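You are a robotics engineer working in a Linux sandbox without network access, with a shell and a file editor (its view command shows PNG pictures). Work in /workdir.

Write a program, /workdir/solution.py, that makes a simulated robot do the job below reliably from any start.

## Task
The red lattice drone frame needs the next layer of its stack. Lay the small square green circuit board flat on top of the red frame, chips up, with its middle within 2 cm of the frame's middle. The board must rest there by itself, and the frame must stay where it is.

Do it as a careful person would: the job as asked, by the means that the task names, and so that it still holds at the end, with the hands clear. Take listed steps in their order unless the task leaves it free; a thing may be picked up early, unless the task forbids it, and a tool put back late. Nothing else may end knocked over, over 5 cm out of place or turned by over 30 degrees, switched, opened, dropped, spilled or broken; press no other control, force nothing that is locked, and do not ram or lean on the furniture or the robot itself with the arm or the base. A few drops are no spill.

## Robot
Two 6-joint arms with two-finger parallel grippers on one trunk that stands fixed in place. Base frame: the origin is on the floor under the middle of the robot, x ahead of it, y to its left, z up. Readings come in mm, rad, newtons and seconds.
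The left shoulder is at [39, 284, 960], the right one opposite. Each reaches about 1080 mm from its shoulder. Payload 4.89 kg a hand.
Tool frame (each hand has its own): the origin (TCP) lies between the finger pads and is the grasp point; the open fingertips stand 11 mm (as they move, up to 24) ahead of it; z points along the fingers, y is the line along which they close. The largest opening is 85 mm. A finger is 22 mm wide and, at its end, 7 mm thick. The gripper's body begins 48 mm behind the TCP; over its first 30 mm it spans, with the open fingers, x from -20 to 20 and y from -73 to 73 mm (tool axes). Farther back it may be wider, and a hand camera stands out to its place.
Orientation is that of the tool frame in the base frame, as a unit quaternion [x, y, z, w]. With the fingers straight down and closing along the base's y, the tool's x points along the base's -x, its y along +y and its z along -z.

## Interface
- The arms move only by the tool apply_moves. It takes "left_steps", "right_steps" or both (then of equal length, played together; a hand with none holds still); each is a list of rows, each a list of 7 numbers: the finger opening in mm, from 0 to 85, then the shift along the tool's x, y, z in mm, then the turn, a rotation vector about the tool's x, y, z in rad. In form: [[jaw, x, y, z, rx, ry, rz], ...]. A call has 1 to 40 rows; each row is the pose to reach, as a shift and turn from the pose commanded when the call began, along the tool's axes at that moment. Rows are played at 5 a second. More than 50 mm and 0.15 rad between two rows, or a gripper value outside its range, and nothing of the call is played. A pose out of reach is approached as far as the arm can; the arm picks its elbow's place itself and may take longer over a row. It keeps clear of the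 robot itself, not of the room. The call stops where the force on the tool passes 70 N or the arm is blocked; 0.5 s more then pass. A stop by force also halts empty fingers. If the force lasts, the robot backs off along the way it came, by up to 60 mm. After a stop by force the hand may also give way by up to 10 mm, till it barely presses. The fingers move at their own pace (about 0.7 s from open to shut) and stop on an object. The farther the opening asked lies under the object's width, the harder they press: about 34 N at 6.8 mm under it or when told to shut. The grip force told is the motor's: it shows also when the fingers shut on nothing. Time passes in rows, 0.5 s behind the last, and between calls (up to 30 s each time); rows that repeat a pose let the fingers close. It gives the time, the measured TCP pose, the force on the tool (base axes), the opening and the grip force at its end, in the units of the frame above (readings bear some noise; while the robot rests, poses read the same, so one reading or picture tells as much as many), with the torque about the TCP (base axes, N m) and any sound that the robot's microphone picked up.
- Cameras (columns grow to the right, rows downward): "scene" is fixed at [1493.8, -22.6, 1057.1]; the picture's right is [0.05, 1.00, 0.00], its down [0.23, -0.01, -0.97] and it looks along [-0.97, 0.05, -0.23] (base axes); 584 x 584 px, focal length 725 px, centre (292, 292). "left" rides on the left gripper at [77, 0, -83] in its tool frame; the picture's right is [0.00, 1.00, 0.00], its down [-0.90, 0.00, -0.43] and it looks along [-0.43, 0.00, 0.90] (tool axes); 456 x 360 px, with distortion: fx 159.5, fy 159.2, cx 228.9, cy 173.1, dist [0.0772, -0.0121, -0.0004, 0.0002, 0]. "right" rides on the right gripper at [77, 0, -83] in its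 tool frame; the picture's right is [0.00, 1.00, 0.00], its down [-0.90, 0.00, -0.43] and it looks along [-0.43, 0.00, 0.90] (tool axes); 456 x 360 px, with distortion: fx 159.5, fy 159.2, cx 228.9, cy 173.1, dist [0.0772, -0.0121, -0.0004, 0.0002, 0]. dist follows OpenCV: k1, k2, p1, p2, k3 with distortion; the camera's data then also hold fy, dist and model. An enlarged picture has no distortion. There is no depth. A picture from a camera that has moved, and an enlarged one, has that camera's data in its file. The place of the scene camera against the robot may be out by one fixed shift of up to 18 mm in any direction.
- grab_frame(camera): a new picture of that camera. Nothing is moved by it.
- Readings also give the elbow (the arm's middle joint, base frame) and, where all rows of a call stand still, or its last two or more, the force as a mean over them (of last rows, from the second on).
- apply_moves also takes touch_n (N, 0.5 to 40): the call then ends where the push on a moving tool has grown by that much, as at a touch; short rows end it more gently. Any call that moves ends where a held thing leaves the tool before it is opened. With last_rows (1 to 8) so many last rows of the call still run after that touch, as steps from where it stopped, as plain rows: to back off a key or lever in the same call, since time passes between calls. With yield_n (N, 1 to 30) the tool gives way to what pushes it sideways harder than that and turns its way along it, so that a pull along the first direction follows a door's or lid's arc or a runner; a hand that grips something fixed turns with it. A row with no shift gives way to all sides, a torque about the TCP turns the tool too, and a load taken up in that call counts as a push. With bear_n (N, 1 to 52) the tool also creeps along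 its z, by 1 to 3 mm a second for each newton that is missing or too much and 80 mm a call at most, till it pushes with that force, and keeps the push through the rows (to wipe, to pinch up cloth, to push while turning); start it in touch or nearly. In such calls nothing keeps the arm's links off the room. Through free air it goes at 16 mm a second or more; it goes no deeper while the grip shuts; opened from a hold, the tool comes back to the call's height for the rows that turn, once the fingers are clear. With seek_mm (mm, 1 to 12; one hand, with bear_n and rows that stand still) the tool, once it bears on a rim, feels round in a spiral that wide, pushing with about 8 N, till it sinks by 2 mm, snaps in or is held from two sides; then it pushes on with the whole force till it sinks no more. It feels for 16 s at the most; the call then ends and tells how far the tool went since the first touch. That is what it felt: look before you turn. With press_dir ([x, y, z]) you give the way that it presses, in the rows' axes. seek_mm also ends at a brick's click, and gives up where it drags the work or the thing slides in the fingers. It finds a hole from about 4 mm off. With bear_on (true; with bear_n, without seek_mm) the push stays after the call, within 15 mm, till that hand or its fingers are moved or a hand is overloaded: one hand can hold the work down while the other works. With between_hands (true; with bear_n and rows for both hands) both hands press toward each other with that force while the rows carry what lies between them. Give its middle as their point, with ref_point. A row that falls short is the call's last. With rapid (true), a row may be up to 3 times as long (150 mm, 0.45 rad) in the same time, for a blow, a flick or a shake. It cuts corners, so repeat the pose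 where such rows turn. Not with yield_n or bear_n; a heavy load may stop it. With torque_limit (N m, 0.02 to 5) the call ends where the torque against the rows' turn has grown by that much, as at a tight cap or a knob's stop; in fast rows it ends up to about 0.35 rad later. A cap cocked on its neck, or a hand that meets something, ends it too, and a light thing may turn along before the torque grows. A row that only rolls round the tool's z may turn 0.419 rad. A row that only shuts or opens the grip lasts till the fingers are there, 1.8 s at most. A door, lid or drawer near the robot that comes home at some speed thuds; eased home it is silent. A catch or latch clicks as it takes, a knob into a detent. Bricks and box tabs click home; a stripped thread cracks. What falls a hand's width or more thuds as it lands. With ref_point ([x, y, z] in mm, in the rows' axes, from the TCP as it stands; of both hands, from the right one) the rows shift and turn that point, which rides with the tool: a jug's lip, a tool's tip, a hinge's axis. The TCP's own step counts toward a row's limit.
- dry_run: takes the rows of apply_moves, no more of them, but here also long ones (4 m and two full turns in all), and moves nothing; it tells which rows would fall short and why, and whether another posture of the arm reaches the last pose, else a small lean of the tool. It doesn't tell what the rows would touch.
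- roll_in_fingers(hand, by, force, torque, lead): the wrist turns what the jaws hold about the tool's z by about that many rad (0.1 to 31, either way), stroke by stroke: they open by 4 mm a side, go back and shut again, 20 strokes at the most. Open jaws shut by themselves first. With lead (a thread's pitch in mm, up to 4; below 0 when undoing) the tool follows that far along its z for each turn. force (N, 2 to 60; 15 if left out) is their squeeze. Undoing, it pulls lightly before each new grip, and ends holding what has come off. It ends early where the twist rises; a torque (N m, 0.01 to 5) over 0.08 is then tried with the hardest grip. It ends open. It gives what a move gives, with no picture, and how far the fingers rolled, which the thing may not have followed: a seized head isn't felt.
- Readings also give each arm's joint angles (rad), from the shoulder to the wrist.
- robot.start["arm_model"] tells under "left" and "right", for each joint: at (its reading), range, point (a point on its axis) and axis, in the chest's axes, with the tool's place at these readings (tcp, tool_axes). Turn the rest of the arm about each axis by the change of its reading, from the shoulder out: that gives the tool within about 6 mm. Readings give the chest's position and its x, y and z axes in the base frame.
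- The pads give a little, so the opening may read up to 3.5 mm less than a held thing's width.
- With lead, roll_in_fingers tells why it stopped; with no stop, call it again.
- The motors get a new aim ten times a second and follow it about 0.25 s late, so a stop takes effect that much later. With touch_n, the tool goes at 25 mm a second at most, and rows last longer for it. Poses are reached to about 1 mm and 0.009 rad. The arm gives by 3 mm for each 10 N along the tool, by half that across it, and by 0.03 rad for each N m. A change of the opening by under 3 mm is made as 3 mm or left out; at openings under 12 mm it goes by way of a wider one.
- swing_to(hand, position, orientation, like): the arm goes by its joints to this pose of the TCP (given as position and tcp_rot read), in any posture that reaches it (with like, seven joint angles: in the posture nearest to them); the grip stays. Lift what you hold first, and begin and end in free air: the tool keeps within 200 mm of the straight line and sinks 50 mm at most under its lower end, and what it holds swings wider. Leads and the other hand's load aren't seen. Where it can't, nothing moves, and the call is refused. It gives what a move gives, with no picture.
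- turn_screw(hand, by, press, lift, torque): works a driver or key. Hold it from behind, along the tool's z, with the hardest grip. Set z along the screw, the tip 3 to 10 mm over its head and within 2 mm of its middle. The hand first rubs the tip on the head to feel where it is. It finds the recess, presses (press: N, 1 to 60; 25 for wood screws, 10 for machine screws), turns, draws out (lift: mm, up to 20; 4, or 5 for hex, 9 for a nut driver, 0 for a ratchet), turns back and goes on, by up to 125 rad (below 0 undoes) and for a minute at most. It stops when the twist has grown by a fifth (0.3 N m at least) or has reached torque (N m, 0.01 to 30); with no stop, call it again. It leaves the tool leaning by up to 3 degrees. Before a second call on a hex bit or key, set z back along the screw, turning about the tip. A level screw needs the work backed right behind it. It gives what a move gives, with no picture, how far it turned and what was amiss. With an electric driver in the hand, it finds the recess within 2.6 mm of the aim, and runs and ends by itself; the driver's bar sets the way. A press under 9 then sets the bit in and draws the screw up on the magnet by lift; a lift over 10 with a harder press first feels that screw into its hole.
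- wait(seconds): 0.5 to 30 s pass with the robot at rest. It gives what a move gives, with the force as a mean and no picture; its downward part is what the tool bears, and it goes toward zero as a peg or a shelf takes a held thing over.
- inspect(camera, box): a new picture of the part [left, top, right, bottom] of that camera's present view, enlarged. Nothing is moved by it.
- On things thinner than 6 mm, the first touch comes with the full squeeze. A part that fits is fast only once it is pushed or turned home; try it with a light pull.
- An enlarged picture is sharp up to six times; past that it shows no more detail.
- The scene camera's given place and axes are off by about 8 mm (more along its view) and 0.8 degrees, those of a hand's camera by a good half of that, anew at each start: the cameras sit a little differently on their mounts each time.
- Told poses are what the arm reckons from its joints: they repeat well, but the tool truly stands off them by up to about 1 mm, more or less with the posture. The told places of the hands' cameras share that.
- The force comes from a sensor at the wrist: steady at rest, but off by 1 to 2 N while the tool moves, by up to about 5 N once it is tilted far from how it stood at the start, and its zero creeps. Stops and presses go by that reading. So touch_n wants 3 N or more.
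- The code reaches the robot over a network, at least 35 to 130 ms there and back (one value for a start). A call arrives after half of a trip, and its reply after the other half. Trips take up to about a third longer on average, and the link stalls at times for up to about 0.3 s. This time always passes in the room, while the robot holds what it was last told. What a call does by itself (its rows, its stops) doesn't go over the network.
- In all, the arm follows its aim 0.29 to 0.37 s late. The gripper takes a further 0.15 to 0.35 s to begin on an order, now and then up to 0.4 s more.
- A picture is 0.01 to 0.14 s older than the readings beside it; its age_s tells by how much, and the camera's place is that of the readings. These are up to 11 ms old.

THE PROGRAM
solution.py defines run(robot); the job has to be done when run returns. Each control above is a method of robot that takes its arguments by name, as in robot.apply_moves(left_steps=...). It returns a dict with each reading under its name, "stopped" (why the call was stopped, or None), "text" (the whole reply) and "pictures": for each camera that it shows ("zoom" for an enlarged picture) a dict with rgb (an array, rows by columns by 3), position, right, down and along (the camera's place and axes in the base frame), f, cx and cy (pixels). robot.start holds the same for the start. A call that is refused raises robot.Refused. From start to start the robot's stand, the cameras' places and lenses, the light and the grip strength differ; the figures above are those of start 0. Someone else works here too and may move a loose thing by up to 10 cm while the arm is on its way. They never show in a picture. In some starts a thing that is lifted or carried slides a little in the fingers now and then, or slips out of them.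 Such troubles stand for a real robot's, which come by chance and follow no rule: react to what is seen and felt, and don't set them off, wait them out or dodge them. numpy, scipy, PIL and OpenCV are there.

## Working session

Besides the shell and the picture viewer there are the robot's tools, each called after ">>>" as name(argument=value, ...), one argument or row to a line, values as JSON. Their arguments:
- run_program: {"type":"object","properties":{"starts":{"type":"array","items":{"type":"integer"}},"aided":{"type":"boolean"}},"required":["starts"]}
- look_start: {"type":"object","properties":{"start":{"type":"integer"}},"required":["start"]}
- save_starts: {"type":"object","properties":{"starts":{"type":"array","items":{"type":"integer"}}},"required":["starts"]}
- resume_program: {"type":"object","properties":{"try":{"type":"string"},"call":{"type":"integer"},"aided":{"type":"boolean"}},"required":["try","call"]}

Start 0 reads:
time_s: 0.0
left_position: [517.7, 214.6, 1018.8]
left_tcp_rot: [0.0, 1.0, 0.0, 0.0]
left_force: [0.0, 0.0, 0.0]
left_moment: [0.0, 0.0, 0.0]
left_grip_width: 85.3
left_grip_force: 0.2
left_joint angles: [0.152, 0.028, 0.0, 1.866, 1.892, 1.571, 0.152]
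left_elbow: [70.1, 411.0, 1384.9]
right_position: [529.3, -283.3, 1021.6]
right_tcp_rot: [0.001, 1.0, 0.0, -0.001]
right_force: [0.0, 0.0, 0.0]
right_moment: [0.0, 0.0, 0.0]
right_grip_width: 85.3
right_grip_force: 0.1
right_joint angles: [0.005, -0.005, 0.0, 1.89, 1.883, 1.571, 0.007]
right_elbow: [57.8, -413.0, 1385.0]
chest position: [0.1, 0.1, 959.9]
chest axes: [[1.0, 0.0, 0.0], [0.0, 1.0, 0.0], [0.0, 0.0, 1.0]]
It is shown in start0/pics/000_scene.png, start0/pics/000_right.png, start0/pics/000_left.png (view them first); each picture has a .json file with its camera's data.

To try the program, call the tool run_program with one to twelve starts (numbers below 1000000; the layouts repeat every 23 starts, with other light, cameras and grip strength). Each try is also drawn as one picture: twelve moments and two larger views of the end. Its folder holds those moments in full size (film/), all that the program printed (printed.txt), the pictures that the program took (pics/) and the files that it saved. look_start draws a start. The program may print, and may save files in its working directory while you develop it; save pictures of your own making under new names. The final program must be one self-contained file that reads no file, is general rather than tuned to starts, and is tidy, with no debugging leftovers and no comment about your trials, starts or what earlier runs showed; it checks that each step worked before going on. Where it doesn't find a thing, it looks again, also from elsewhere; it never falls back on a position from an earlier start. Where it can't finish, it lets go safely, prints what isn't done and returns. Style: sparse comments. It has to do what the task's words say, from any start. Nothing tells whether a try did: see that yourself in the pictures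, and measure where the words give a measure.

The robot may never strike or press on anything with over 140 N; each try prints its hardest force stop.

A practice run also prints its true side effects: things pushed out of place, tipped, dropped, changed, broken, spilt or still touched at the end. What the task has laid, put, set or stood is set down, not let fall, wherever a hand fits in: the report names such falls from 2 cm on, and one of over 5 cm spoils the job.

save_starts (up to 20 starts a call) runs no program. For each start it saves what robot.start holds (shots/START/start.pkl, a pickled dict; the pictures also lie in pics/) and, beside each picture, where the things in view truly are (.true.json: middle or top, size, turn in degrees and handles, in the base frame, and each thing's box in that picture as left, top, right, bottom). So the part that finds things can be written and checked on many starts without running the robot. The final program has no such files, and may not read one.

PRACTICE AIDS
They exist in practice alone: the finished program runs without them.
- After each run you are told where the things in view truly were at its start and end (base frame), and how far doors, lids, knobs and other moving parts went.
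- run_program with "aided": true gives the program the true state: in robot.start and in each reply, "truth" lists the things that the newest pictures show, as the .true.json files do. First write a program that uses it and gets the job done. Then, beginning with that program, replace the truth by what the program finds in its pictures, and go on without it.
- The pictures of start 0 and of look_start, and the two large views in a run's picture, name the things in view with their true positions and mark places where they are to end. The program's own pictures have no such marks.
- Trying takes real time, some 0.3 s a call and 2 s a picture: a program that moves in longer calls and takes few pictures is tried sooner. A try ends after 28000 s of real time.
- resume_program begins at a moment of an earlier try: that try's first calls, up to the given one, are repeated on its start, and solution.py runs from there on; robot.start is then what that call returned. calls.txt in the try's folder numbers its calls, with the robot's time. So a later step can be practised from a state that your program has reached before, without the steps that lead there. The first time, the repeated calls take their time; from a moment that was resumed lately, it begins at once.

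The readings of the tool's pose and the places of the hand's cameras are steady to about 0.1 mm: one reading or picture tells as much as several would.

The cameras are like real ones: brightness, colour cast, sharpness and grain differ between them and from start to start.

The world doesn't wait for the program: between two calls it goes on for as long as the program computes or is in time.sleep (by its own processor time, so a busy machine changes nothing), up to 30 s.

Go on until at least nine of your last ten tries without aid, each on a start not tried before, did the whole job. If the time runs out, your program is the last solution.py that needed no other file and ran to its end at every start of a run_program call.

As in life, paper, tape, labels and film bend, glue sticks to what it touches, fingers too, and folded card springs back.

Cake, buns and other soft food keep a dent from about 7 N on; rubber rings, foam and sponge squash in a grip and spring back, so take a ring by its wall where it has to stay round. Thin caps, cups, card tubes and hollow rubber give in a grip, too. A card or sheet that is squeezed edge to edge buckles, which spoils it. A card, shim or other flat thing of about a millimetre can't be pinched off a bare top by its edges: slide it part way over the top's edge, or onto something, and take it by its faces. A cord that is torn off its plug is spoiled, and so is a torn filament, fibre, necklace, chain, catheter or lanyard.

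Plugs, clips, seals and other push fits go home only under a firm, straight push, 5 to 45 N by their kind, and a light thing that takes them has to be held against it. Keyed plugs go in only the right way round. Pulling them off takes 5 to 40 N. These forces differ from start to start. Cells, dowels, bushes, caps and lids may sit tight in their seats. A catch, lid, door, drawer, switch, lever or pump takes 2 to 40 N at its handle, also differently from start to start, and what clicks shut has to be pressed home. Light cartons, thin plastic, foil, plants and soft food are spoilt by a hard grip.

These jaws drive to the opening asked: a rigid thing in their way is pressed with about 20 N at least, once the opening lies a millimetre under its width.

```bash
cd /workdir; ls -laR . | head -50; cat start0/pics/*.json
```

```text
.:
total 16
drwxr-xr-x  4 agent agent 4096 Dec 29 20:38 .
drwxr-xr-x 22 root  root  4096 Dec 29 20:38 ..
drwxr-xr-x  2 agent agent 4096 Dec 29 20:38 pics
drwxr-xr-x  3 agent agent 4096 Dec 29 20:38 start0

./pics:
total 8
drwxr-xr-x 2 agent agent 4096 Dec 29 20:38 .
drwxr-xr-x 4 agent agent 4096 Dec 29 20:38 ..

./start0:
total 12
drwxr-xr-x 3 agent agent 4096 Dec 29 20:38 .
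drwxr-xr-x 4 agent agent 4096 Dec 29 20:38 ..
drwxr-xr-x 2 agent agent 4096 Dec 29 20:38 pics

./start0/pics:
total 900
drwxr-xr-x 2 agent agent   4096 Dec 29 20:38 .
drwxr-xr-x 3 agent agent   4096 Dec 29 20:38 ..
-rw-r--r-- 1 agent agent    272 Jan  1  1970 000_left.json
-rw-r--r-- 1 agent agent 213342 Jan  1  1970 000_left.png
-rw-r--r-- 1 agent agent    274 Jan  1  1970 000_right.json
-rw-r--r-- 1 agent agent 210450 Jan  1  1970 000_right.png
-rw-r--r-- 1 agent agent    196 Jan  1  1970 000_scene.json
-rw-r--r-- 1 agent agent 469279 Jan  1  1970 000_scene.png
{"position": [440.8, 214.5, 1101.0], "right": [0.0004, 1.0, -0.0003], "down": [0.903, -0.0002, 0.4295], "along": [0.4295, -0.0004, -0.903], "f": 159.5, "cx": 228.9, "cy": 173.1, "fy": 159.2, "dist": [0.0772, -0.0121, -0.0004, 0.0002, 0], "model": "radial", "age_s": 0.102}{"position": [453.5, -283.9, 1103.9], "right": [0.0012, 1.0, -0.0003], "down": [0.9034, -0.001, 0.4288], "along": [0.4288, -0.0007, -0.9034], "f": 159.5, "cx": 228.9, "cy": 173.1, "fy": 159.2, "dist": [0.0772, -0.0121, -0.0004, 0.0002, 0], "model": "radial", "age_s": 0.099}{"position": [1493.8, -22.6, 1057.1], "right": [0.0503, 0.9987, 0.0], "down": [0.2276, -0.0115, -0.9737], "along": [-0.9724, 0.0489, -0.2279], "f": 724.9, "cx": 292.0, "cy": 292.0, "age_s": 0.096}
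```

View /workdir/start0/pics/000_scene.png

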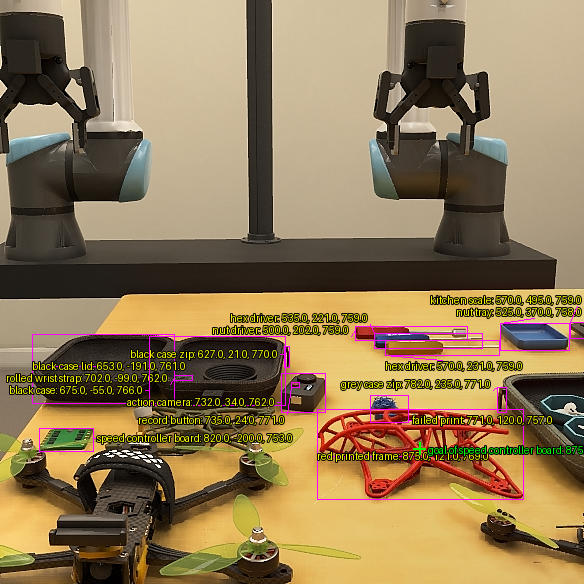

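View /workdir/start0/pics/000_right.png

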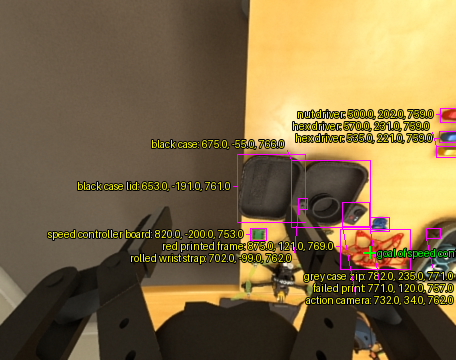

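View /workdir/start0/pics/000_left.png

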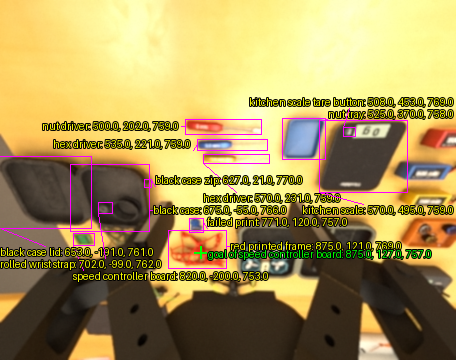

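>>> save_starts(
  starts=[0,1,2,3,4,5,6,7,8,9,10,11,12,13,14,15,16,17,18,19],
)

```text
shots/0: start.pkl, pics/000_scene.true.json, pics/000_right.true.json, pics/000_left.true.json
shots/1: start.pkl, pics/000_scene.true.json, pics/000_right.true.json, pics/000_left.true.json
shots/2: start.pkl, pics/000_scene.true.json, pics/000_right.true.json, pics/000_left.true.json
shots/3: start.pkl, pics/000_scene.true.json, pics/000_right.true.json, pics/000_left.true.json
shots/4: start.pkl, pics/000_scene.true.json, pics/000_right.true.json, pics/000_left.true.json
shots/5: start.pkl, pics/000_scene.true.json, pics/000_right.true.json, pics/000_left.true.json
shots/6: start.pkl, pics/000_scene.true.json, pics/000_right.true.json, pics/000_left.true.json
shots/7: start.pkl, pics/000_scene.true.json, pics/000_right.true.json, pics/000_left.true.json
shots/8: start.pkl, pics/000_scene.true.json, pics/000_right.true.json, pics/000_left.true.json
shots/9: start.pkl, pics/000_scene.true.json, pics/000_right.true.json, pics/000_left.true.json
shots/10: start.pkl, pics/000_scene.true.json, pics/000_right.true.json, pics/000_left.true.json
shots/11: start.pkl, pics/000_scene.true.json, pics/000_right.true.json, pics/000_left.true.json
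shots/12: start.pkl, pics/000_scene.true.json, pics/000_right.true.json, pics/000_left.true.json
shots/13: start.pkl, pics/000_scene.true.json, pics/000_right.true.json, pics/000_left.true.json
shots/14: start.pkl, pics/000_scene.true.json, pics/000_right.true.json, pics/000_left.true.json
shots/15: start.pkl, pics/000_scene.true.json, pics/000_right.true.json, pics/000_left.true.json
shots/16: start.pkl, pics/000_scene.true.json, pics/000_right.true.json, pics/000_left.true.json
shots/17: start.pkl, pics/000_scene.true.json, pics/000_right.true.json, pics/000_left.true.json
shots/18: start.pkl, pics/000_scene.true.json, pics/000_right.true.json, pics/000_left.true.json
shots/19: start.pkl, pics/000_scene.true.json, pics/000_right.true.json, pics/000_left.true.json
```

>>> look_start(
  start=1,
)

```text
time_s: 0.0
left_position: [569.5, 288.1, 983.2]
left_tcp_rot: [-0.001, 1.0, 0.0, 0.0]
left_force: [0.0, 0.0, 0.0]
left_moment: [0.0, 0.0, 0.0]
left_grip_width: 85.1
left_grip_force: 0.0
left_joint angles: [-0.003, 0.117, 0.0, 1.864, 1.983, 1.571, -0.003]
left_elbow: [110.0, 412.9, 1381.8]
right_position: [641.0, -153.9, 967.2]
right_tcp_rot: [0.0, 1.0, 0.0, 0.0]
right_force: [0.0, 0.0, 0.0]
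right_moment: [0.0, 0.0, 0.0]
right_grip_width: 85.1
right_grip_force: 0.1
right_joint angles: [0.218, 0.387, 0.0, 1.56, 1.946, 1.571, 0.218]
right_elbow: [214.9, -378.0, 1352.9]
chest position: [-0.0, 0.1, 960.0]
chest axes: [[1.0, 0.0, 0.0], [0.0, 1.0, 0.0], [0.0, 0.0, 1.0]]
pictures: runs/002_start1/pics/000_scene.png, runs/002_start1/pics/000_right.png, runs/002_start1/pics/000_left.png
```

```bash
cd /workdir; cat shots/0/pics/000_scene.true.json; echo; ls shots/0 shots/0/pics; python3 -c "
import pickle
d=pickle.load(open('shots/0/start.pkl','rb'))
for k,v in d.items():
    if k=='pictures':
        for c,p in v.items(): print(c,{a:(b if a!='rgb' else b.shape) for a,b in p.items()})
    else: print(k,v)
"; nproc; python3 --version; pip list 2>/dev/null
```

```text
{"time_s": 0.0, "things": [{"name": "speed controller board", "centre": [820.0, -200.0, 753.0], "size": [42.0, 42.0, 6.0], "yaw": 0.0, "tilt": 0, "foot_top_z": [750.0, 756.0], "box": [39, 428, 93, 451]}, {"name": "red printed frame", "centre": [875.0, 121.0, 769.0], "size": [161.0, 170.0, 41.0], "yaw": 0.0, "tilt": 0, "foot_top_z": [749.0, 790.0], "box": [317, 409, 523, 499]}, {"name": "hex driver", "centre": [535.0, 221.0, 759.0], "size": [152.0, 20.0, 17.0], "yaw": 92.0, "tilt": 0, "foot_top_z": [750.0, 767.0], "box": [374, 333, 482, 348]}, {"name": "nut driver", "centre": [500.0, 202.0, 759.0], "size": [155.0, 20.0, 17.0], "yaw": 86.0, "tilt": 0, "foot_top_z": [750.0, 767.0], "box": [355, 326, 467, 340]}, {"name": "hex driver", "centre": [570.0, 231.0, 759.0], "size": [152.0, 20.0, 17.0], "yaw": 88.0, "tilt": 0, "foot_top_z": [750.0, 767.0], "box": [385, 340, 499, 355]}, {"name": "black case lid", "centre": [653.0, -191.0, 761.0], "handles": [[646.0, -254.0, 777.0]], "moves": "turns", "axis": [0.99,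 -0.11, 0.0], "pivot": [660.0, -123.0, 783.0], "now": 180.0, "shut_open": [0.0, 180.0], "box": [32, 334, 174, 403]}, {"name": "nut tray", "centre": [525.0, 370.0, 758.0], "size": [85.0, 70.0, 16.0], "yaw": 0.0, "tilt": 0, "foot_top_z": [750.0, 766.0], "box": [500, 323, 569, 350]}, {"name": "black case zip", "centre": [627.0, 21.0, 770.0], "handles": [[627.0, 22.0, 765.0]], "moves": "slides", "axis": [0.99, -0.11, 0.0], "now": 0.0, "shut_open": [0.0, 98.0], "box": [284, 346, 289, 367]}, {"name": "kitchen scale tare button", "centre": [508.0, 453.0, 769.0], "handles": [[508.0, 453.0, 771.0]], "moves": "slides", "axis": [0.0, 0.0, -1.0], "now": -0.0, "shut_open": [0.0, 2.0]}, {"name": "rolled wrist strap", "centre": [702.0, -99.0, 762.0], "size": [23.0, 23.0, 16.0], "yaw": -6.0, "tilt": 0, "foot_top_z": [754.0, 770.0], "box": [174, 375, 192, 380]}, {"name": "grey case zip", "centre": [782.0, 235.0, 771.0], "handles": [[782.0, 235.0, 766.0]], "moves": "slides", "axis": [1.0, 0.01, 0.0], "now": -0.0, "shut_open": [0.0, 143.0], "box": [497, 387, 506, 412]}, {"name": "black case", "centre": [675.0, -55.0, 766.0], "size": [184.0, 133.0, 32.0], "yaw": -6.0, "tilt": 0, "foot_top_z": [750.0, 782.0], "box": [149, 336, 285, 405]}, {"name": "failed print", "centre": [771.0, 120.0, 757.0], "size": [42.0, 36.0, 14.0], "yaw": 0.0, "tilt": 0, "foot_top_z": [750.0, 765.0], "box": [370, 395, 408, 422]}, {"name": "record button", "centre": [735.0, 24.0, 771.0], "handles": [[735.0, 24.0, 773.0]], "moves": "slides", "axis": [0.0, 0.0, -1.0], "now": -0.0, "shut_open": [0.0, 2.0], "box": [291, 382, 299, 387]}, {"name": "action camera", "centre": [732.0, 34.0, 762.0], "size": [58.0, 36.0, 25.0], "yaw": -20.0, "tilt": 0, "foot_top_z": [750.0, 775.0], "box": [281, 373, 325, 412]}, {"name": "kitchen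 scale", "centre": [570.0, 495.0, 759.0], "size": [130.0, 160.0, 18.0], "yaw": -90.0, "tilt": 0, "foot_top_z": [750.0, 768.0], "box": [570, 322, 584, 338]}]}
shots/0:
pics
start.pkl

shots/0/pics:
000_left.json
000_left.png
000_left.true.json
000_right.json
000_right.png
000_right.true.json
000_scene.json
000_scene.png
000_scene.true.json
stopped None
text time_s: 0.0
left_position: [517.7, 214.6, 1018.8]
left_tcp_rot: [0.0, 1.0, 0.0, 0.0]
left_force: [0.0, 0.0, 0.0]
left_moment: [0.0, 0.0, 0.0]
left_grip_width: 85.3
left_grip_force: 0.2
left_joint angles: [0.152, 0.028, 0.0, 1.866, 1.892, 1.571, 0.152]
left_elbow: [70.1, 411.0, 1384.9]
right_position: [529.3, -283.3, 1021.6]
right_tcp_rot: [0.001, 1.0, 0.0, -0.001]
right_force: [0.0, 0.0, 0.0]
right_moment: [0.0, 0.0, 0.0]
right_grip_width: 85.3
right_grip_force: 0.1
right_joint angles: [0.005, -0.005, 0.0, 1.89, 1.883, 1.571, 0.007]
right_elbow: [57.8, -413.0, 1385.0]
chest position: [0.1, 0.1, 959.9]
chest axes: [[1.0, 0.0, 0.0], [0.0, 1.0, 0.0], [0.0, 0.0, 1.0]]
time_s 0.0
left_position [517.7, 214.6, 1018.8]
left_tcp_rot [0.0, 1.0, 0.0, 0.0]
left_force [0.0, 0.0, 0.0]
left_moment [0.0, 0.0, 0.0]
left_grip_width 85.3
left_grip_force 0.2
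left_joint angles [0.152, 0.028, 0.0, 1.866, 1.892, 1.571, 0.152]
left_elbow [70.1, 411.0, 1384.9]
right_position [529.3, -283.3, 1021.6]
right_tcp_rot [0.001, 1.0, 0.0, -0.001]
right_force [0.0, 0.0, 0.0]
right_moment [0.0, 0.0, 0.0]
right_grip_width 85.3
right_grip_force 0.1
right_joint angles [0.005, -0.005, 0.0, 1.89, 1.883, 1.571, 0.007]
right_elbow [57.8, -413.0, 1385.0]
chest position [0.1, 0.1, 959.9]
chest axes [[1.0, 0.0, 0.0], [0.0, 1.0, 0.0], [0.0, 0.0, 1.0]]
scene {'position': array([1493.8,  -22.6, 1057.1]), 'right': array([0.0503, 0.9987, 0.    ]), 'down': array([ 0.2276, -0.0115, -0.9737]), 'along': array([-0.9724,  0.0489, -0.2279]), 'f': 724.9, 'cx': 292.0, 'cy': 292.0, 'age_s': 0.096, 'rgb': (584, 584, 3)}
right {'position': array([ 453.5, -283.9, 1103.9]), 'right': array([ 1.2e-03,  1.0e+00, -3.0e-04]), 'down': array([ 0.9034, -0.001 ,  0.4288]), 'along': array([ 4.288e-01, -7.000e-04, -9.034e-01]), 'f': 159.5, 'cx': 228.9, 'cy': 173.1, 'fy': 159.2, 'dist': array([ 0.0772, -0.0121, -0.0004,  0.0002,  0.    ]), 'model': 'radial', 'age_s': 0.099, 'rgb': (360, 456, 3)}
left {'position': array([ 440.8,  214.5, 1101. ]), 'right': array([ 4.e-04,  1.e+00, -3.e-04]), 'down': array([ 9.030e-01, -2.000e-04,  4.295e-01]), 'along': array([ 4.295e-01, -4.000e-04, -9.030e-01]), 'f': 159.5, 'cx': 228.9, 'cy': 173.1, 'fy': 159.2, 'dist': array([ 0.0772, -0.0121, -0.0004,  0.0002,  0.    ]), 'model': 'radial', 'age_s': 0.102, 'rgb': (360, 456, 3)}
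arm_model {'left': {'at': [0.15167, 0.0274, 0.0, 1.86506, 1.89194, 1.57097, 0.15149], 'range': [[-2.96706, 2.96706], [-1.65806, 1.95477], [0.0, 0.0], [0.03491, 2.86234], [-1.15192, 4.76475], [-2.96706, 2.96706], [-3.05433, 3.05433]], 'point': [[60.0, 420.0, 0.0], [39.1, 283.6, 0.0], [39.1, 283.6, 0.0], [70.5, 411.3, 424.8], [438.1, 355.1, 300.9], [418.9, 229.6, 300.9], [517.7, 214.5, 200.8]], 'axis': [[0.0, 0.0, -1.0], [0.1511, 0.9885, 0.0], [0.0, 0.0, 0.0], [0.1511, 0.9885, 0.0], [-0.1511, -0.9885, 0.0], [0.9885, -0.1511, -0.0006], [0.0006, -0.0002, 1.0]], 'slides': [False, False, False, False, False, False, False], 'tcp': [517.6, 214.5, 58.8], 'tool_axes': [[-1.0, 0.0002, 0.0006], [0.0002, 1.0, 0.0002], [-0.0006, 0.0002, -1.0]]}, 'right': {'at': [0.00489, -0.00559, 0.0, 1.89072, 1.88391, 1.57062, 0.00611], 'range': [[-2.96706, 2.96706], [-1.65806, 1.95477], [0.0, 0.0], [0.03491, 2.86234], [-1.15192, 4.76475], [-2.96706, 2.96706], [-3.05433, 3.05433]], 'point': [[60.0, -420.0, 0.0], [59.3, -282.0, 0.0], [59.3, -282.0, 0.0], [57.6, -413.0, 425.0], [430.4, -411.2, 303.8], [429.8, -284.2, 303.8], [529.6, -283.7, 203.6]], 'axis': [[0.0, 0.0, 1.0], [-0.0049, 1.0, 0.0], [0.0, 0.0, 0.0], [-0.0049, 1.0, 0.0], [0.0049, -1.0, 0.0], [-1.0, -0.0049, 0.0013], [-0.0013, 0.0001, -1.0]], 'slides': [False, False, False, False, False, False, False], 'tcp': [529.5, -283.6, 61.6], 'tool_axes': [[-1.0, 0.0012, 0.0013], [0.0012, 1.0, 0.0001], [-0.0013, 0.0001, -1.0]]}}
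2
Python 3.13.15
```

>>> save_starts(
  starts=[20,21,22,23,24,25,26,27,28,29,30,31,32,33,34,35,36,37,38,39],
)

```text
shots/20: start.pkl, pics/000_scene.true.json, pics/000_right.true.json, pics/000_left.true.json
shots/21: start.pkl, pics/000_scene.true.json, pics/000_right.true.json, pics/000_left.true.json
shots/22: start.pkl, pics/000_scene.true.json, pics/000_right.true.json, pics/000_left.true.json
shots/23: start.pkl, pics/000_scene.true.json, pics/000_right.true.json, pics/000_left.true.json
shots/24: start.pkl, pics/000_scene.true.json, pics/000_right.true.json, pics/000_left.true.json
shots/25: start.pkl, pics/000_scene.true.json, pics/000_right.true.json, pics/000_left.true.json
shots/26: start.pkl, pics/000_scene.true.json, pics/000_right.true.json, pics/000_left.true.json
shots/27: start.pkl, pics/000_scene.true.json, pics/000_right.true.json, pics/000_left.true.json
shots/28: start.pkl, pics/000_scene.true.json, pics/000_right.true.json, pics/000_left.true.json
shots/29: start.pkl, pics/000_scene.true.json, pics/000_right.true.json, pics/000_left.true.json
shots/30: start.pkl, pics/000_scene.true.json, pics/000_right.true.json, pics/000_left.true.json
shots/31: start.pkl, pics/000_scene.true.json, pics/000_right.true.json, pics/000_left.true.json
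shots/32: start.pkl, pics/000_scene.true.json, pics/000_right.true.json, pics/000_left.true.json
shots/33: start.pkl, pics/000_scene.true.json, pics/000_right.true.json, pics/000_left.true.json
shots/34: start.pkl, pics/000_scene.true.json, pics/000_right.true.json, pics/000_left.true.json
shots/35: start.pkl, pics/000_scene.true.json, pics/000_right.true.json, pics/000_left.true.json
shots/36: start.pkl, pics/000_scene.true.json, pics/000_right.true.json, pics/000_left.true.json
shots/37: start.pkl, pics/000_scene.true.json, pics/000_right.true.json, pics/000_left.true.json
shots/38: start.pkl, pics/000_scene.true.json, pics/000_right.true.json, pics/000_left.true.json
shots/39: start.pkl, pics/000_scene.true.json, pics/000_right.true.json, pics/000_left.true.json
```

```bash
cd /workdir; cat > lst.py <<'E'
import json,pickle,sys
for s in range(40):
    seen={}
    where={}
    for c in ['scene','left','right']:
        for t in json.load(open(f'shots/{s}/pics/000_{c}.true.json'))['things']:
            seen[t['name']]=t
            where.setdefault(t['name'],[]).append(c[0]+('' if 'box' in t else '?'))
    d=pickle.load(open(f'shots/{s}/start.pkl','rb'))
    b=seen.get('speed controller board');f=seen.get('red printed frame')
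    print(s,'B',b and (b['centre'],b['size'],b['yaw'],b['tilt'],b['foot_top_z']),where.get('speed controller board'),'F',f and (f['centre'],f['size'],f['yaw'],f['foot_top_z']),where.get('red printed frame'),'cam',d['scene']['position'] if 'scene' in d else None, d['left_position'],d['right_position'])
E
python3 lst.py; python3 -c "
import pickle
d=pickle.load(open('shots/0/start.pkl','rb'));print(d.keys())"; python3 -c "import cv2,scipy,numpy,PIL;print(cv2.__version__,scipy.__version__,numpy.__version__)"
```

```text
0 B ([820.0, -200.0, 753.0], [42.0, 42.0, 6.0], 0.0, 0, [750.0, 756.0]) ['s', 'l', 'r'] F ([875.0, 121.0, 769.0], [161.0, 170.0, 41.0], 0.0, [749.0, 790.0]) ['s', 'l', 'r'] cam None [517.7, 214.6, 1018.8] [529.3, -283.3, 1021.6]
1 B ([820.0, -100.0, 753.0], [42.0, 42.0, 6.0], 0.0, 0, [750.0, 756.0]) ['s', 'l', 'r'] F ([875.0, 221.0, 769.0], [161.0, 170.0, 41.0], 0.0, [749.0, 790.0]) ['s', 'l', 'r'] cam None [569.5, 288.1, 983.2] [641.0, -153.9, 967.2]
2 B ([820.0, -150.0, 753.0], [42.0, 42.0, 6.0], 0.0, 0, [750.0, 756.0]) ['s', 'l', 'r?'] F ([875.0, 171.0, 769.0], [161.0, 170.0, 41.0], 0.0, [749.0, 790.0]) ['s', 'l', 'r?'] cam None [579.9, 264.5, 978.2] [388.2, -610.8, 986.3]
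3 B ([820.0, -200.0, 753.0], [42.0, 42.0, 6.0], 0.0, 0, [750.0, 756.0]) ['s', 'l', 'r'] F ([875.0, 121.0, 769.0], [161.0, 170.0, 41.0], 0.0, [749.0, 790.0]) ['s', 'l', 'r'] cam None [673.1, 284.1, 1034.5] [700.3, -260.5, 965.8]
4 B ([820.0, -100.0, 753.0], [42.0, 42.0, 6.0], 0.0, 0, [750.0, 756.0]) ['s', 'l', 'r'] F ([875.0, 221.0, 769.0], [161.0, 170.0, 41.0], 0.0, [749.0, 790.0]) ['s', 'l', 'r'] cam None [663.7, 298.2, 1006.1] [620.1, -246.9, 995.1]
5 B ([820.0, -150.0, 753.0], [42.0, 42.0, 6.0], 0.0, 0, [750.0, 756.0]) ['s', 'l', 'r'] F ([875.0, 171.0, 769.0], [161.0, 170.0, 41.0], 0.0, [749.0, 790.0]) ['s', 'l', 'r'] cam None [659.0, 240.9, 949.9] [520.1, -209.1, 1024.3]
6 B ([820.0, -200.0, 753.0], [42.0, 42.0, 6.0], 0.0, 0, [750.0, 756.0]) ['s', 'l', 'r'] F ([875.0, 121.0, 769.0], [161.0, 170.0, 41.0], 0.0, [749.0, 790.0]) ['s', 'l', 'r'] cam None [672.8, 321.0, 986.7] [565.0, -334.8, 1013.9]
7 B ([820.0, -100.0, 753.0], [42.0, 42.0, 6.0], 0.0, 0, [750.0, 756.0]) ['s', 'l', 'r'] F ([875.0, 221.0, 769.0], [161.0, 170.0, 41.0], 0.0, [749.0, 790.0]) ['s', 'l', 'r'] cam None [677.6, 364.5, 1018.0] [528.0, -189.2, 987.8]
8 B ([820.0, -150.0, 753.0], [42.0, 42.0, 6.0], 0.0, 0, [750.0, 756.0]) ['s', 'l', 'r'] F ([875.0, 171.0, 769.0], [161.0, 170.0, 41.0], 0.0, [749.0, 790.0]) ['s', 'l', 'r'] cam None [549.0, 258.2, 1035.2] [699.8, -346.6, 977.2]
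9 B ([820.0, -200.0, 753.0], [42.0, 42.0, 6.0], 0.0, 0, [750.0, 756.0]) ['s', 'l', 'r'] F ([875.0, 121.0, 769.0], [161.0, 170.0, 41.0], 0.0, [749.0, 790.0]) ['s', 'l', 'r'] cam None [707.9, 291.1, 980.7] [602.4, -289.4, 982.6]
10 B ([820.0, -100.0, 753.0], [42.0, 42.0, 6.0], 0.0, 0, [750.0, 756.0]) ['s', 'l', 'r'] F ([875.0, 221.0, 769.0], [161.0, 170.0, 41.0], 0.0, [749.0, 790.0]) ['s', 'l', 'r'] cam None [668.7, 331.3, 1019.9] [538.9, -153.2, 1015.7]
11 B ([820.0, -150.0, 753.0], [42.0, 42.0, 6.0], 0.0, 0, [750.0, 756.0]) ['s', 'l', 'r'] F ([875.0, 171.0, 769.0], [161.0, 170.0, 41.0], 0.0, [749.0, 790.0]) ['s', 'l', 'r'] cam None [699.6, 302.4, 1017.7] [583.8, -218.0, 997.8]
12 B ([820.0, -200.0, 753.0], [42.0, 42.0, 6.0], 0.0, 0, [750.0, 756.0]) ['s', 'l', 'r'] F ([875.0, 121.0, 769.0], [161.0, 170.0, 41.0], 0.0, [749.0, 790.0]) ['s', 'l', 'r'] cam None [618.3, 299.1, 1024.2] [547.1, -238.5, 956.1]
13 B ([820.0, -100.0, 753.0], [42.0, 42.0, 6.0], 0.0, 0, [750.0, 756.0]) ['s', 'l', 'r'] F ([875.0, 221.0, 769.0], [161.0, 170.0, 41.0], 0.0, [749.0, 790.0]) ['s', 'l', 'r'] cam None [566.8, 312.9, 1019.0] [602.7, -174.5, 1023.3]
14 B ([820.0, -150.0, 753.0], [42.0, 42.0, 6.0], 0.0, 0, [750.0, 756.0]) ['s', 'l', 'r'] F ([875.0, 171.0, 769.0], [161.0, 170.0, 41.0], 0.0, [749.0, 790.0]) ['s', 'l', 'r'] cam None [659.2, 283.6, 1038.2] [604.0, -204.0, 1040.5]
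15 B ([820.0, -150.0, 753.0], [42.0, 42.0, 6.0], 0.0, 0, [750.0, 756.0]) ['s', 'l', 'r'] F ([875.0, 171.0, 769.0], [161.0, 170.0, 41.0], 0.0, [749.0, 790.0]) ['s', 'l', 'r'] cam None [562.9, 244.0, 945.6] [732.0, -294.6, 942.6]
16 B ([820.0, -150.0, 753.0], [42.0, 42.0, 6.0], 0.0, 0, [750.0, 756.0]) ['s', 'l', 'r'] F ([875.0, 171.0, 769.0], [161.0, 170.0, 41.0], 0.0, [749.0, 790.0]) ['s', 'l', 'r'] cam None [702.0, 389.6, 1039.7] [531.6, -177.3, 1016.3]
17 B ([820.0, -150.0, 753.0], [42.0, 42.0, 6.0], 0.0, 0, [750.0, 756.0]) ['s', 'l', 'r'] F ([875.0, 171.0, 769.0], [161.0, 170.0, 41.0], 0.0, [749.0, 790.0]) ['s', 'l', 'r'] cam None [692.1, 294.2, 952.1] [657.3, -229.4, 971.4]
18 B ([820.0, -150.0, 753.0], [42.0, 42.0, 6.0], 0.0, 0, [750.0, 756.0]) ['s', 'l', 'r'] F ([875.0, 171.0, 769.0], [161.0, 170.0, 41.0], 0.0, [749.0, 790.0]) ['s', 'l', 'r'] cam None [660.2, 336.6, 1026.1] [524.1, -198.6, 1039.8]
19 B ([820.0, -150.0, 753.0], [42.0, 42.0, 6.0], 0.0, 0, [750.0, 756.0]) ['s', 'l', 'r'] F ([875.0, 171.0, 769.0], [161.0, 170.0, 41.0], 0.0, [749.0, 790.0]) ['s', 'l', 'r'] cam None [652.2, 287.9, 1027.6] [627.9, -245.0, 1013.1]
20 B ([820.0, -150.0, 753.0], [42.0, 42.0, 6.0], 0.0, 0, [750.0, 756.0]) ['s', 'l', 'r'] F ([875.0, 171.0, 769.0], [161.0, 170.0, 41.0], 0.0, [749.0, 790.0]) ['s', 'l', 'r'] cam None [615.6, 265.7, 993.7] [634.3, -258.7, 1035.5]
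21 B ([820.0, -150.0, 753.0], [42.0, 42.0, 6.0], 0.0, 0, [750.0, 756.0]) ['s', 'l', 'r'] F ([875.0, 171.0, 769.0], [161.0, 170.0, 41.0], 0.0, [749.0, 790.0]) ['s', 'l', 'r'] cam None [716.7, 360.1, 1011.6] [721.0, -357.7, 1012.4]
22 B ([820.0, -150.0, 753.0], [42.0, 42.0, 6.0], 0.0, 0, [750.0, 756.0]) ['s', 'l', 'r'] F ([875.0, 171.0, 769.0], [161.0, 170.0, 41.0], 0.0, [749.0, 790.0]) ['s', 'l', 'r'] cam None [616.5, 253.8, 1014.4] [575.8, -206.0, 987.6]
23 B ([820.0, -200.0, 753.0], [42.0, 42.0, 6.0], 0.0, 0, [750.0, 756.0]) ['s', 'l', 'r'] F ([875.0, 121.0, 769.0], [161.0, 170.0, 41.0], 0.0, [749.0, 790.0]) ['s', 'l', 'r'] cam None [577.0, 269.7, 960.2] [594.6, -232.4, 990.3]
24 B ([820.0, -100.0, 753.0], [42.0, 42.0, 6.0], 0.0, 0, [750.0, 756.0]) ['s', 'l', 'r'] F ([875.0, 221.0, 769.0], [161.0, 170.0, 41.0], 0.0, [749.0, 790.0]) ['s', 'l', 'r'] cam None [614.8, 384.6, 1040.4] [592.0, -167.8, 972.8]
25 B ([820.0, -150.0, 753.0], [42.0, 42.0, 6.0], 0.0, 0, [750.0, 756.0]) ['s', 'l', 'r'] F ([875.0, 171.0, 769.0], [161.0, 170.0, 41.0], 0.0, [749.0, 790.0]) ['s', 'l', 'r'] cam None [613.8, 220.3, 1019.7] [584.3, -271.2, 962.5]
26 B ([820.0, -200.0, 753.0], [42.0, 42.0, 6.0], 0.0, 0, [750.0, 756.0]) ['s', 'l', 'r'] F ([875.0, 121.0, 769.0], [161.0, 170.0, 41.0], 0.0, [749.0, 790.0]) ['s', 'l', 'r'] cam None [533.0, 171.5, 993.0] [561.5, -321.6, 1019.7]
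27 B ([820.0, -100.0, 753.0], [42.0, 42.0, 6.0], 0.0, 0, [750.0, 756.0]) ['s', 'l', 'r'] F ([875.0, 221.0, 769.0], [161.0, 170.0, 41.0], 0.0, [749.0, 790.0]) ['s', 'l', 'r'] cam None [605.8, 270.8, 963.4] [615.0, -152.3, 933.4]
28 B ([820.0, -150.0, 753.0], [42.0, 42.0, 6.0], 0.0, 0, [750.0, 756.0]) ['s', 'l', 'r?'] F ([875.0, 171.0, 769.0], [161.0, 170.0, 41.0], 0.0, [749.0, 790.0]) ['s', 'l', 'r?'] cam None [609.7, 215.7, 1041.2] [386.0, -610.9, 975.9]
29 B ([820.0, -200.0, 753.0], [42.0, 42.0, 6.0], 0.0, 0, [750.0, 756.0]) ['s', 'l', 'r'] F ([875.0, 121.0, 769.0], [161.0, 170.0, 41.0], 0.0, [749.0, 790.0]) ['s', 'l', 'r'] cam None [619.5, 243.8, 1014.2] [612.8, -286.0, 932.5]
30 B ([820.0, -100.0, 753.0], [42.0, 42.0, 6.0], 0.0, 0, [750.0, 756.0]) ['s', 'l', 'r'] F ([875.0, 221.0, 769.0], [161.0, 170.0, 41.0], 0.0, [749.0, 790.0]) ['s', 'l', 'r'] cam None [681.2, 272.5, 956.9] [581.8, -223.0, 987.5]
31 B ([820.0, -150.0, 753.0], [42.0, 42.0, 6.0], 0.0, 0, [750.0, 756.0]) ['s', 'l', 'r'] F ([875.0, 171.0, 769.0], [161.0, 170.0, 41.0], 0.0, [749.0, 790.0]) ['s', 'l', 'r'] cam None [583.1, 240.3, 1004.6] [574.2, -221.6, 953.6]
32 B ([820.0, -200.0, 753.0], [42.0, 42.0, 6.0], 0.0, 0, [750.0, 756.0]) ['s', 'l', 'r'] F ([875.0, 121.0, 769.0], [161.0, 170.0, 41.0], 0.0, [749.0, 790.0]) ['s', 'l', 'r'] cam None [537.7, 159.2, 1005.3] [650.5, -313.4, 985.9]
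33 B ([820.0, -100.0, 753.0], [42.0, 42.0, 6.0], 0.0, 0, [750.0, 756.0]) ['s', 'l', 'r'] F ([875.0, 221.0, 769.0], [161.0, 170.0, 41.0], 0.0, [749.0, 790.0]) ['s', 'l', 'r'] cam None [723.0, 287.6, 940.7] [665.8, -159.6, 976.7]
34 B ([820.0, -150.0, 753.0], [42.0, 42.0, 6.0], 0.0, 0, [750.0, 756.0]) ['s', 'l', 'r'] F ([875.0, 171.0, 769.0], [161.0, 170.0, 41.0], 0.0, [749.0, 790.0]) ['s', 'l', 'r'] cam None [609.0, 288.9, 965.9] [633.7, -262.5, 1026.7]
35 B ([820.0, -200.0, 753.0], [42.0, 42.0, 6.0], 0.0, 0, [750.0, 756.0]) ['s', 'l', 'r'] F ([875.0, 121.0, 769.0], [161.0, 170.0, 41.0], 0.0, [749.0, 790.0]) ['s', 'l', 'r'] cam None [617.6, 164.2, 1015.8] [567.4, -215.2, 1023.9]
36 B ([820.0, -100.0, 753.0], [42.0, 42.0, 6.0], 0.0, 0, [750.0, 756.0]) ['s', 'l', 'r'] F ([875.0, 221.0, 769.0], [161.0, 170.0, 41.0], 0.0, [749.0, 790.0]) ['s', 'l', 'r'] cam None [550.7, 280.6, 996.1] [661.5, -238.9, 1019.3]
37 B ([820.0, -150.0, 753.0], [42.0, 42.0, 6.0], 0.0, 0, [750.0, 756.0]) ['s', 'l?', 'r'] F ([875.0, 171.0, 769.0], [161.0, 170.0, 41.0], 0.0, [749.0, 790.0]) ['s', 'l', 'r'] cam None [707.8, 366.5, 961.1] [531.2, -181.3, 981.0]
38 B ([820.0, -150.0, 753.0], [42.0, 42.0, 6.0], 0.0, 0, [750.0, 756.0]) ['s', 'l', 'r'] F ([875.0, 171.0, 769.0], [161.0, 170.0, 41.0], 0.0, [749.0, 790.0]) ['s', 'l', 'r'] cam None [554.1, 228.5, 1003.6] [559.5, -285.6, 998.1]
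39 B ([820.0, -150.0, 753.0], [42.0, 42.0, 6.0], 0.0, 0, [750.0, 756.0]) ['s', 'l', 'r'] F ([875.0, 171.0, 769.0], [161.0, 170.0, 41.0], 0.0, [749.0, 790.0]) ['s', 'l', 'r'] cam None [643.9, 211.4, 991.0] [599.3, -244.5, 980.9]
dict_keys(['stopped', 'text', 'time_s', 'left_position', 'left_tcp_rot', 'left_force', 'left_moment', 'left_grip_width', 'left_grip_force', 'left_joint angles', 'left_elbow', 'right_position', 'right_tcp_rot', 'right_force', 'right_moment', 'right_grip_width', 'right_grip_force', 'right_joint angles', 'right_elbow', 'chest position', 'chest axes', 'pictures', 'arm_model'])
4.12.0 1.16.1 2.3.5
```

```bash
cd /workdir; mkdir -p my; cat > mont.py <<'E'
import cv2,numpy as np
for k in range(2):
    ims=[cv2.imread(f'shots/{s}/pics/000_scene.png') for s in range(k*12,k*12+12)]
    for i,im in enumerate(ims): cv2.putText(im,str(k*12+i),(5,25),0,0.9,(0,0,255),2)
    cv2.imwrite(f'my/scene{k}.png',np.vstack([np.hstack(ims[r*4:r*4+4]) for r in range(3)]))
E
python3 mont.py
```

```text
(no output)
```

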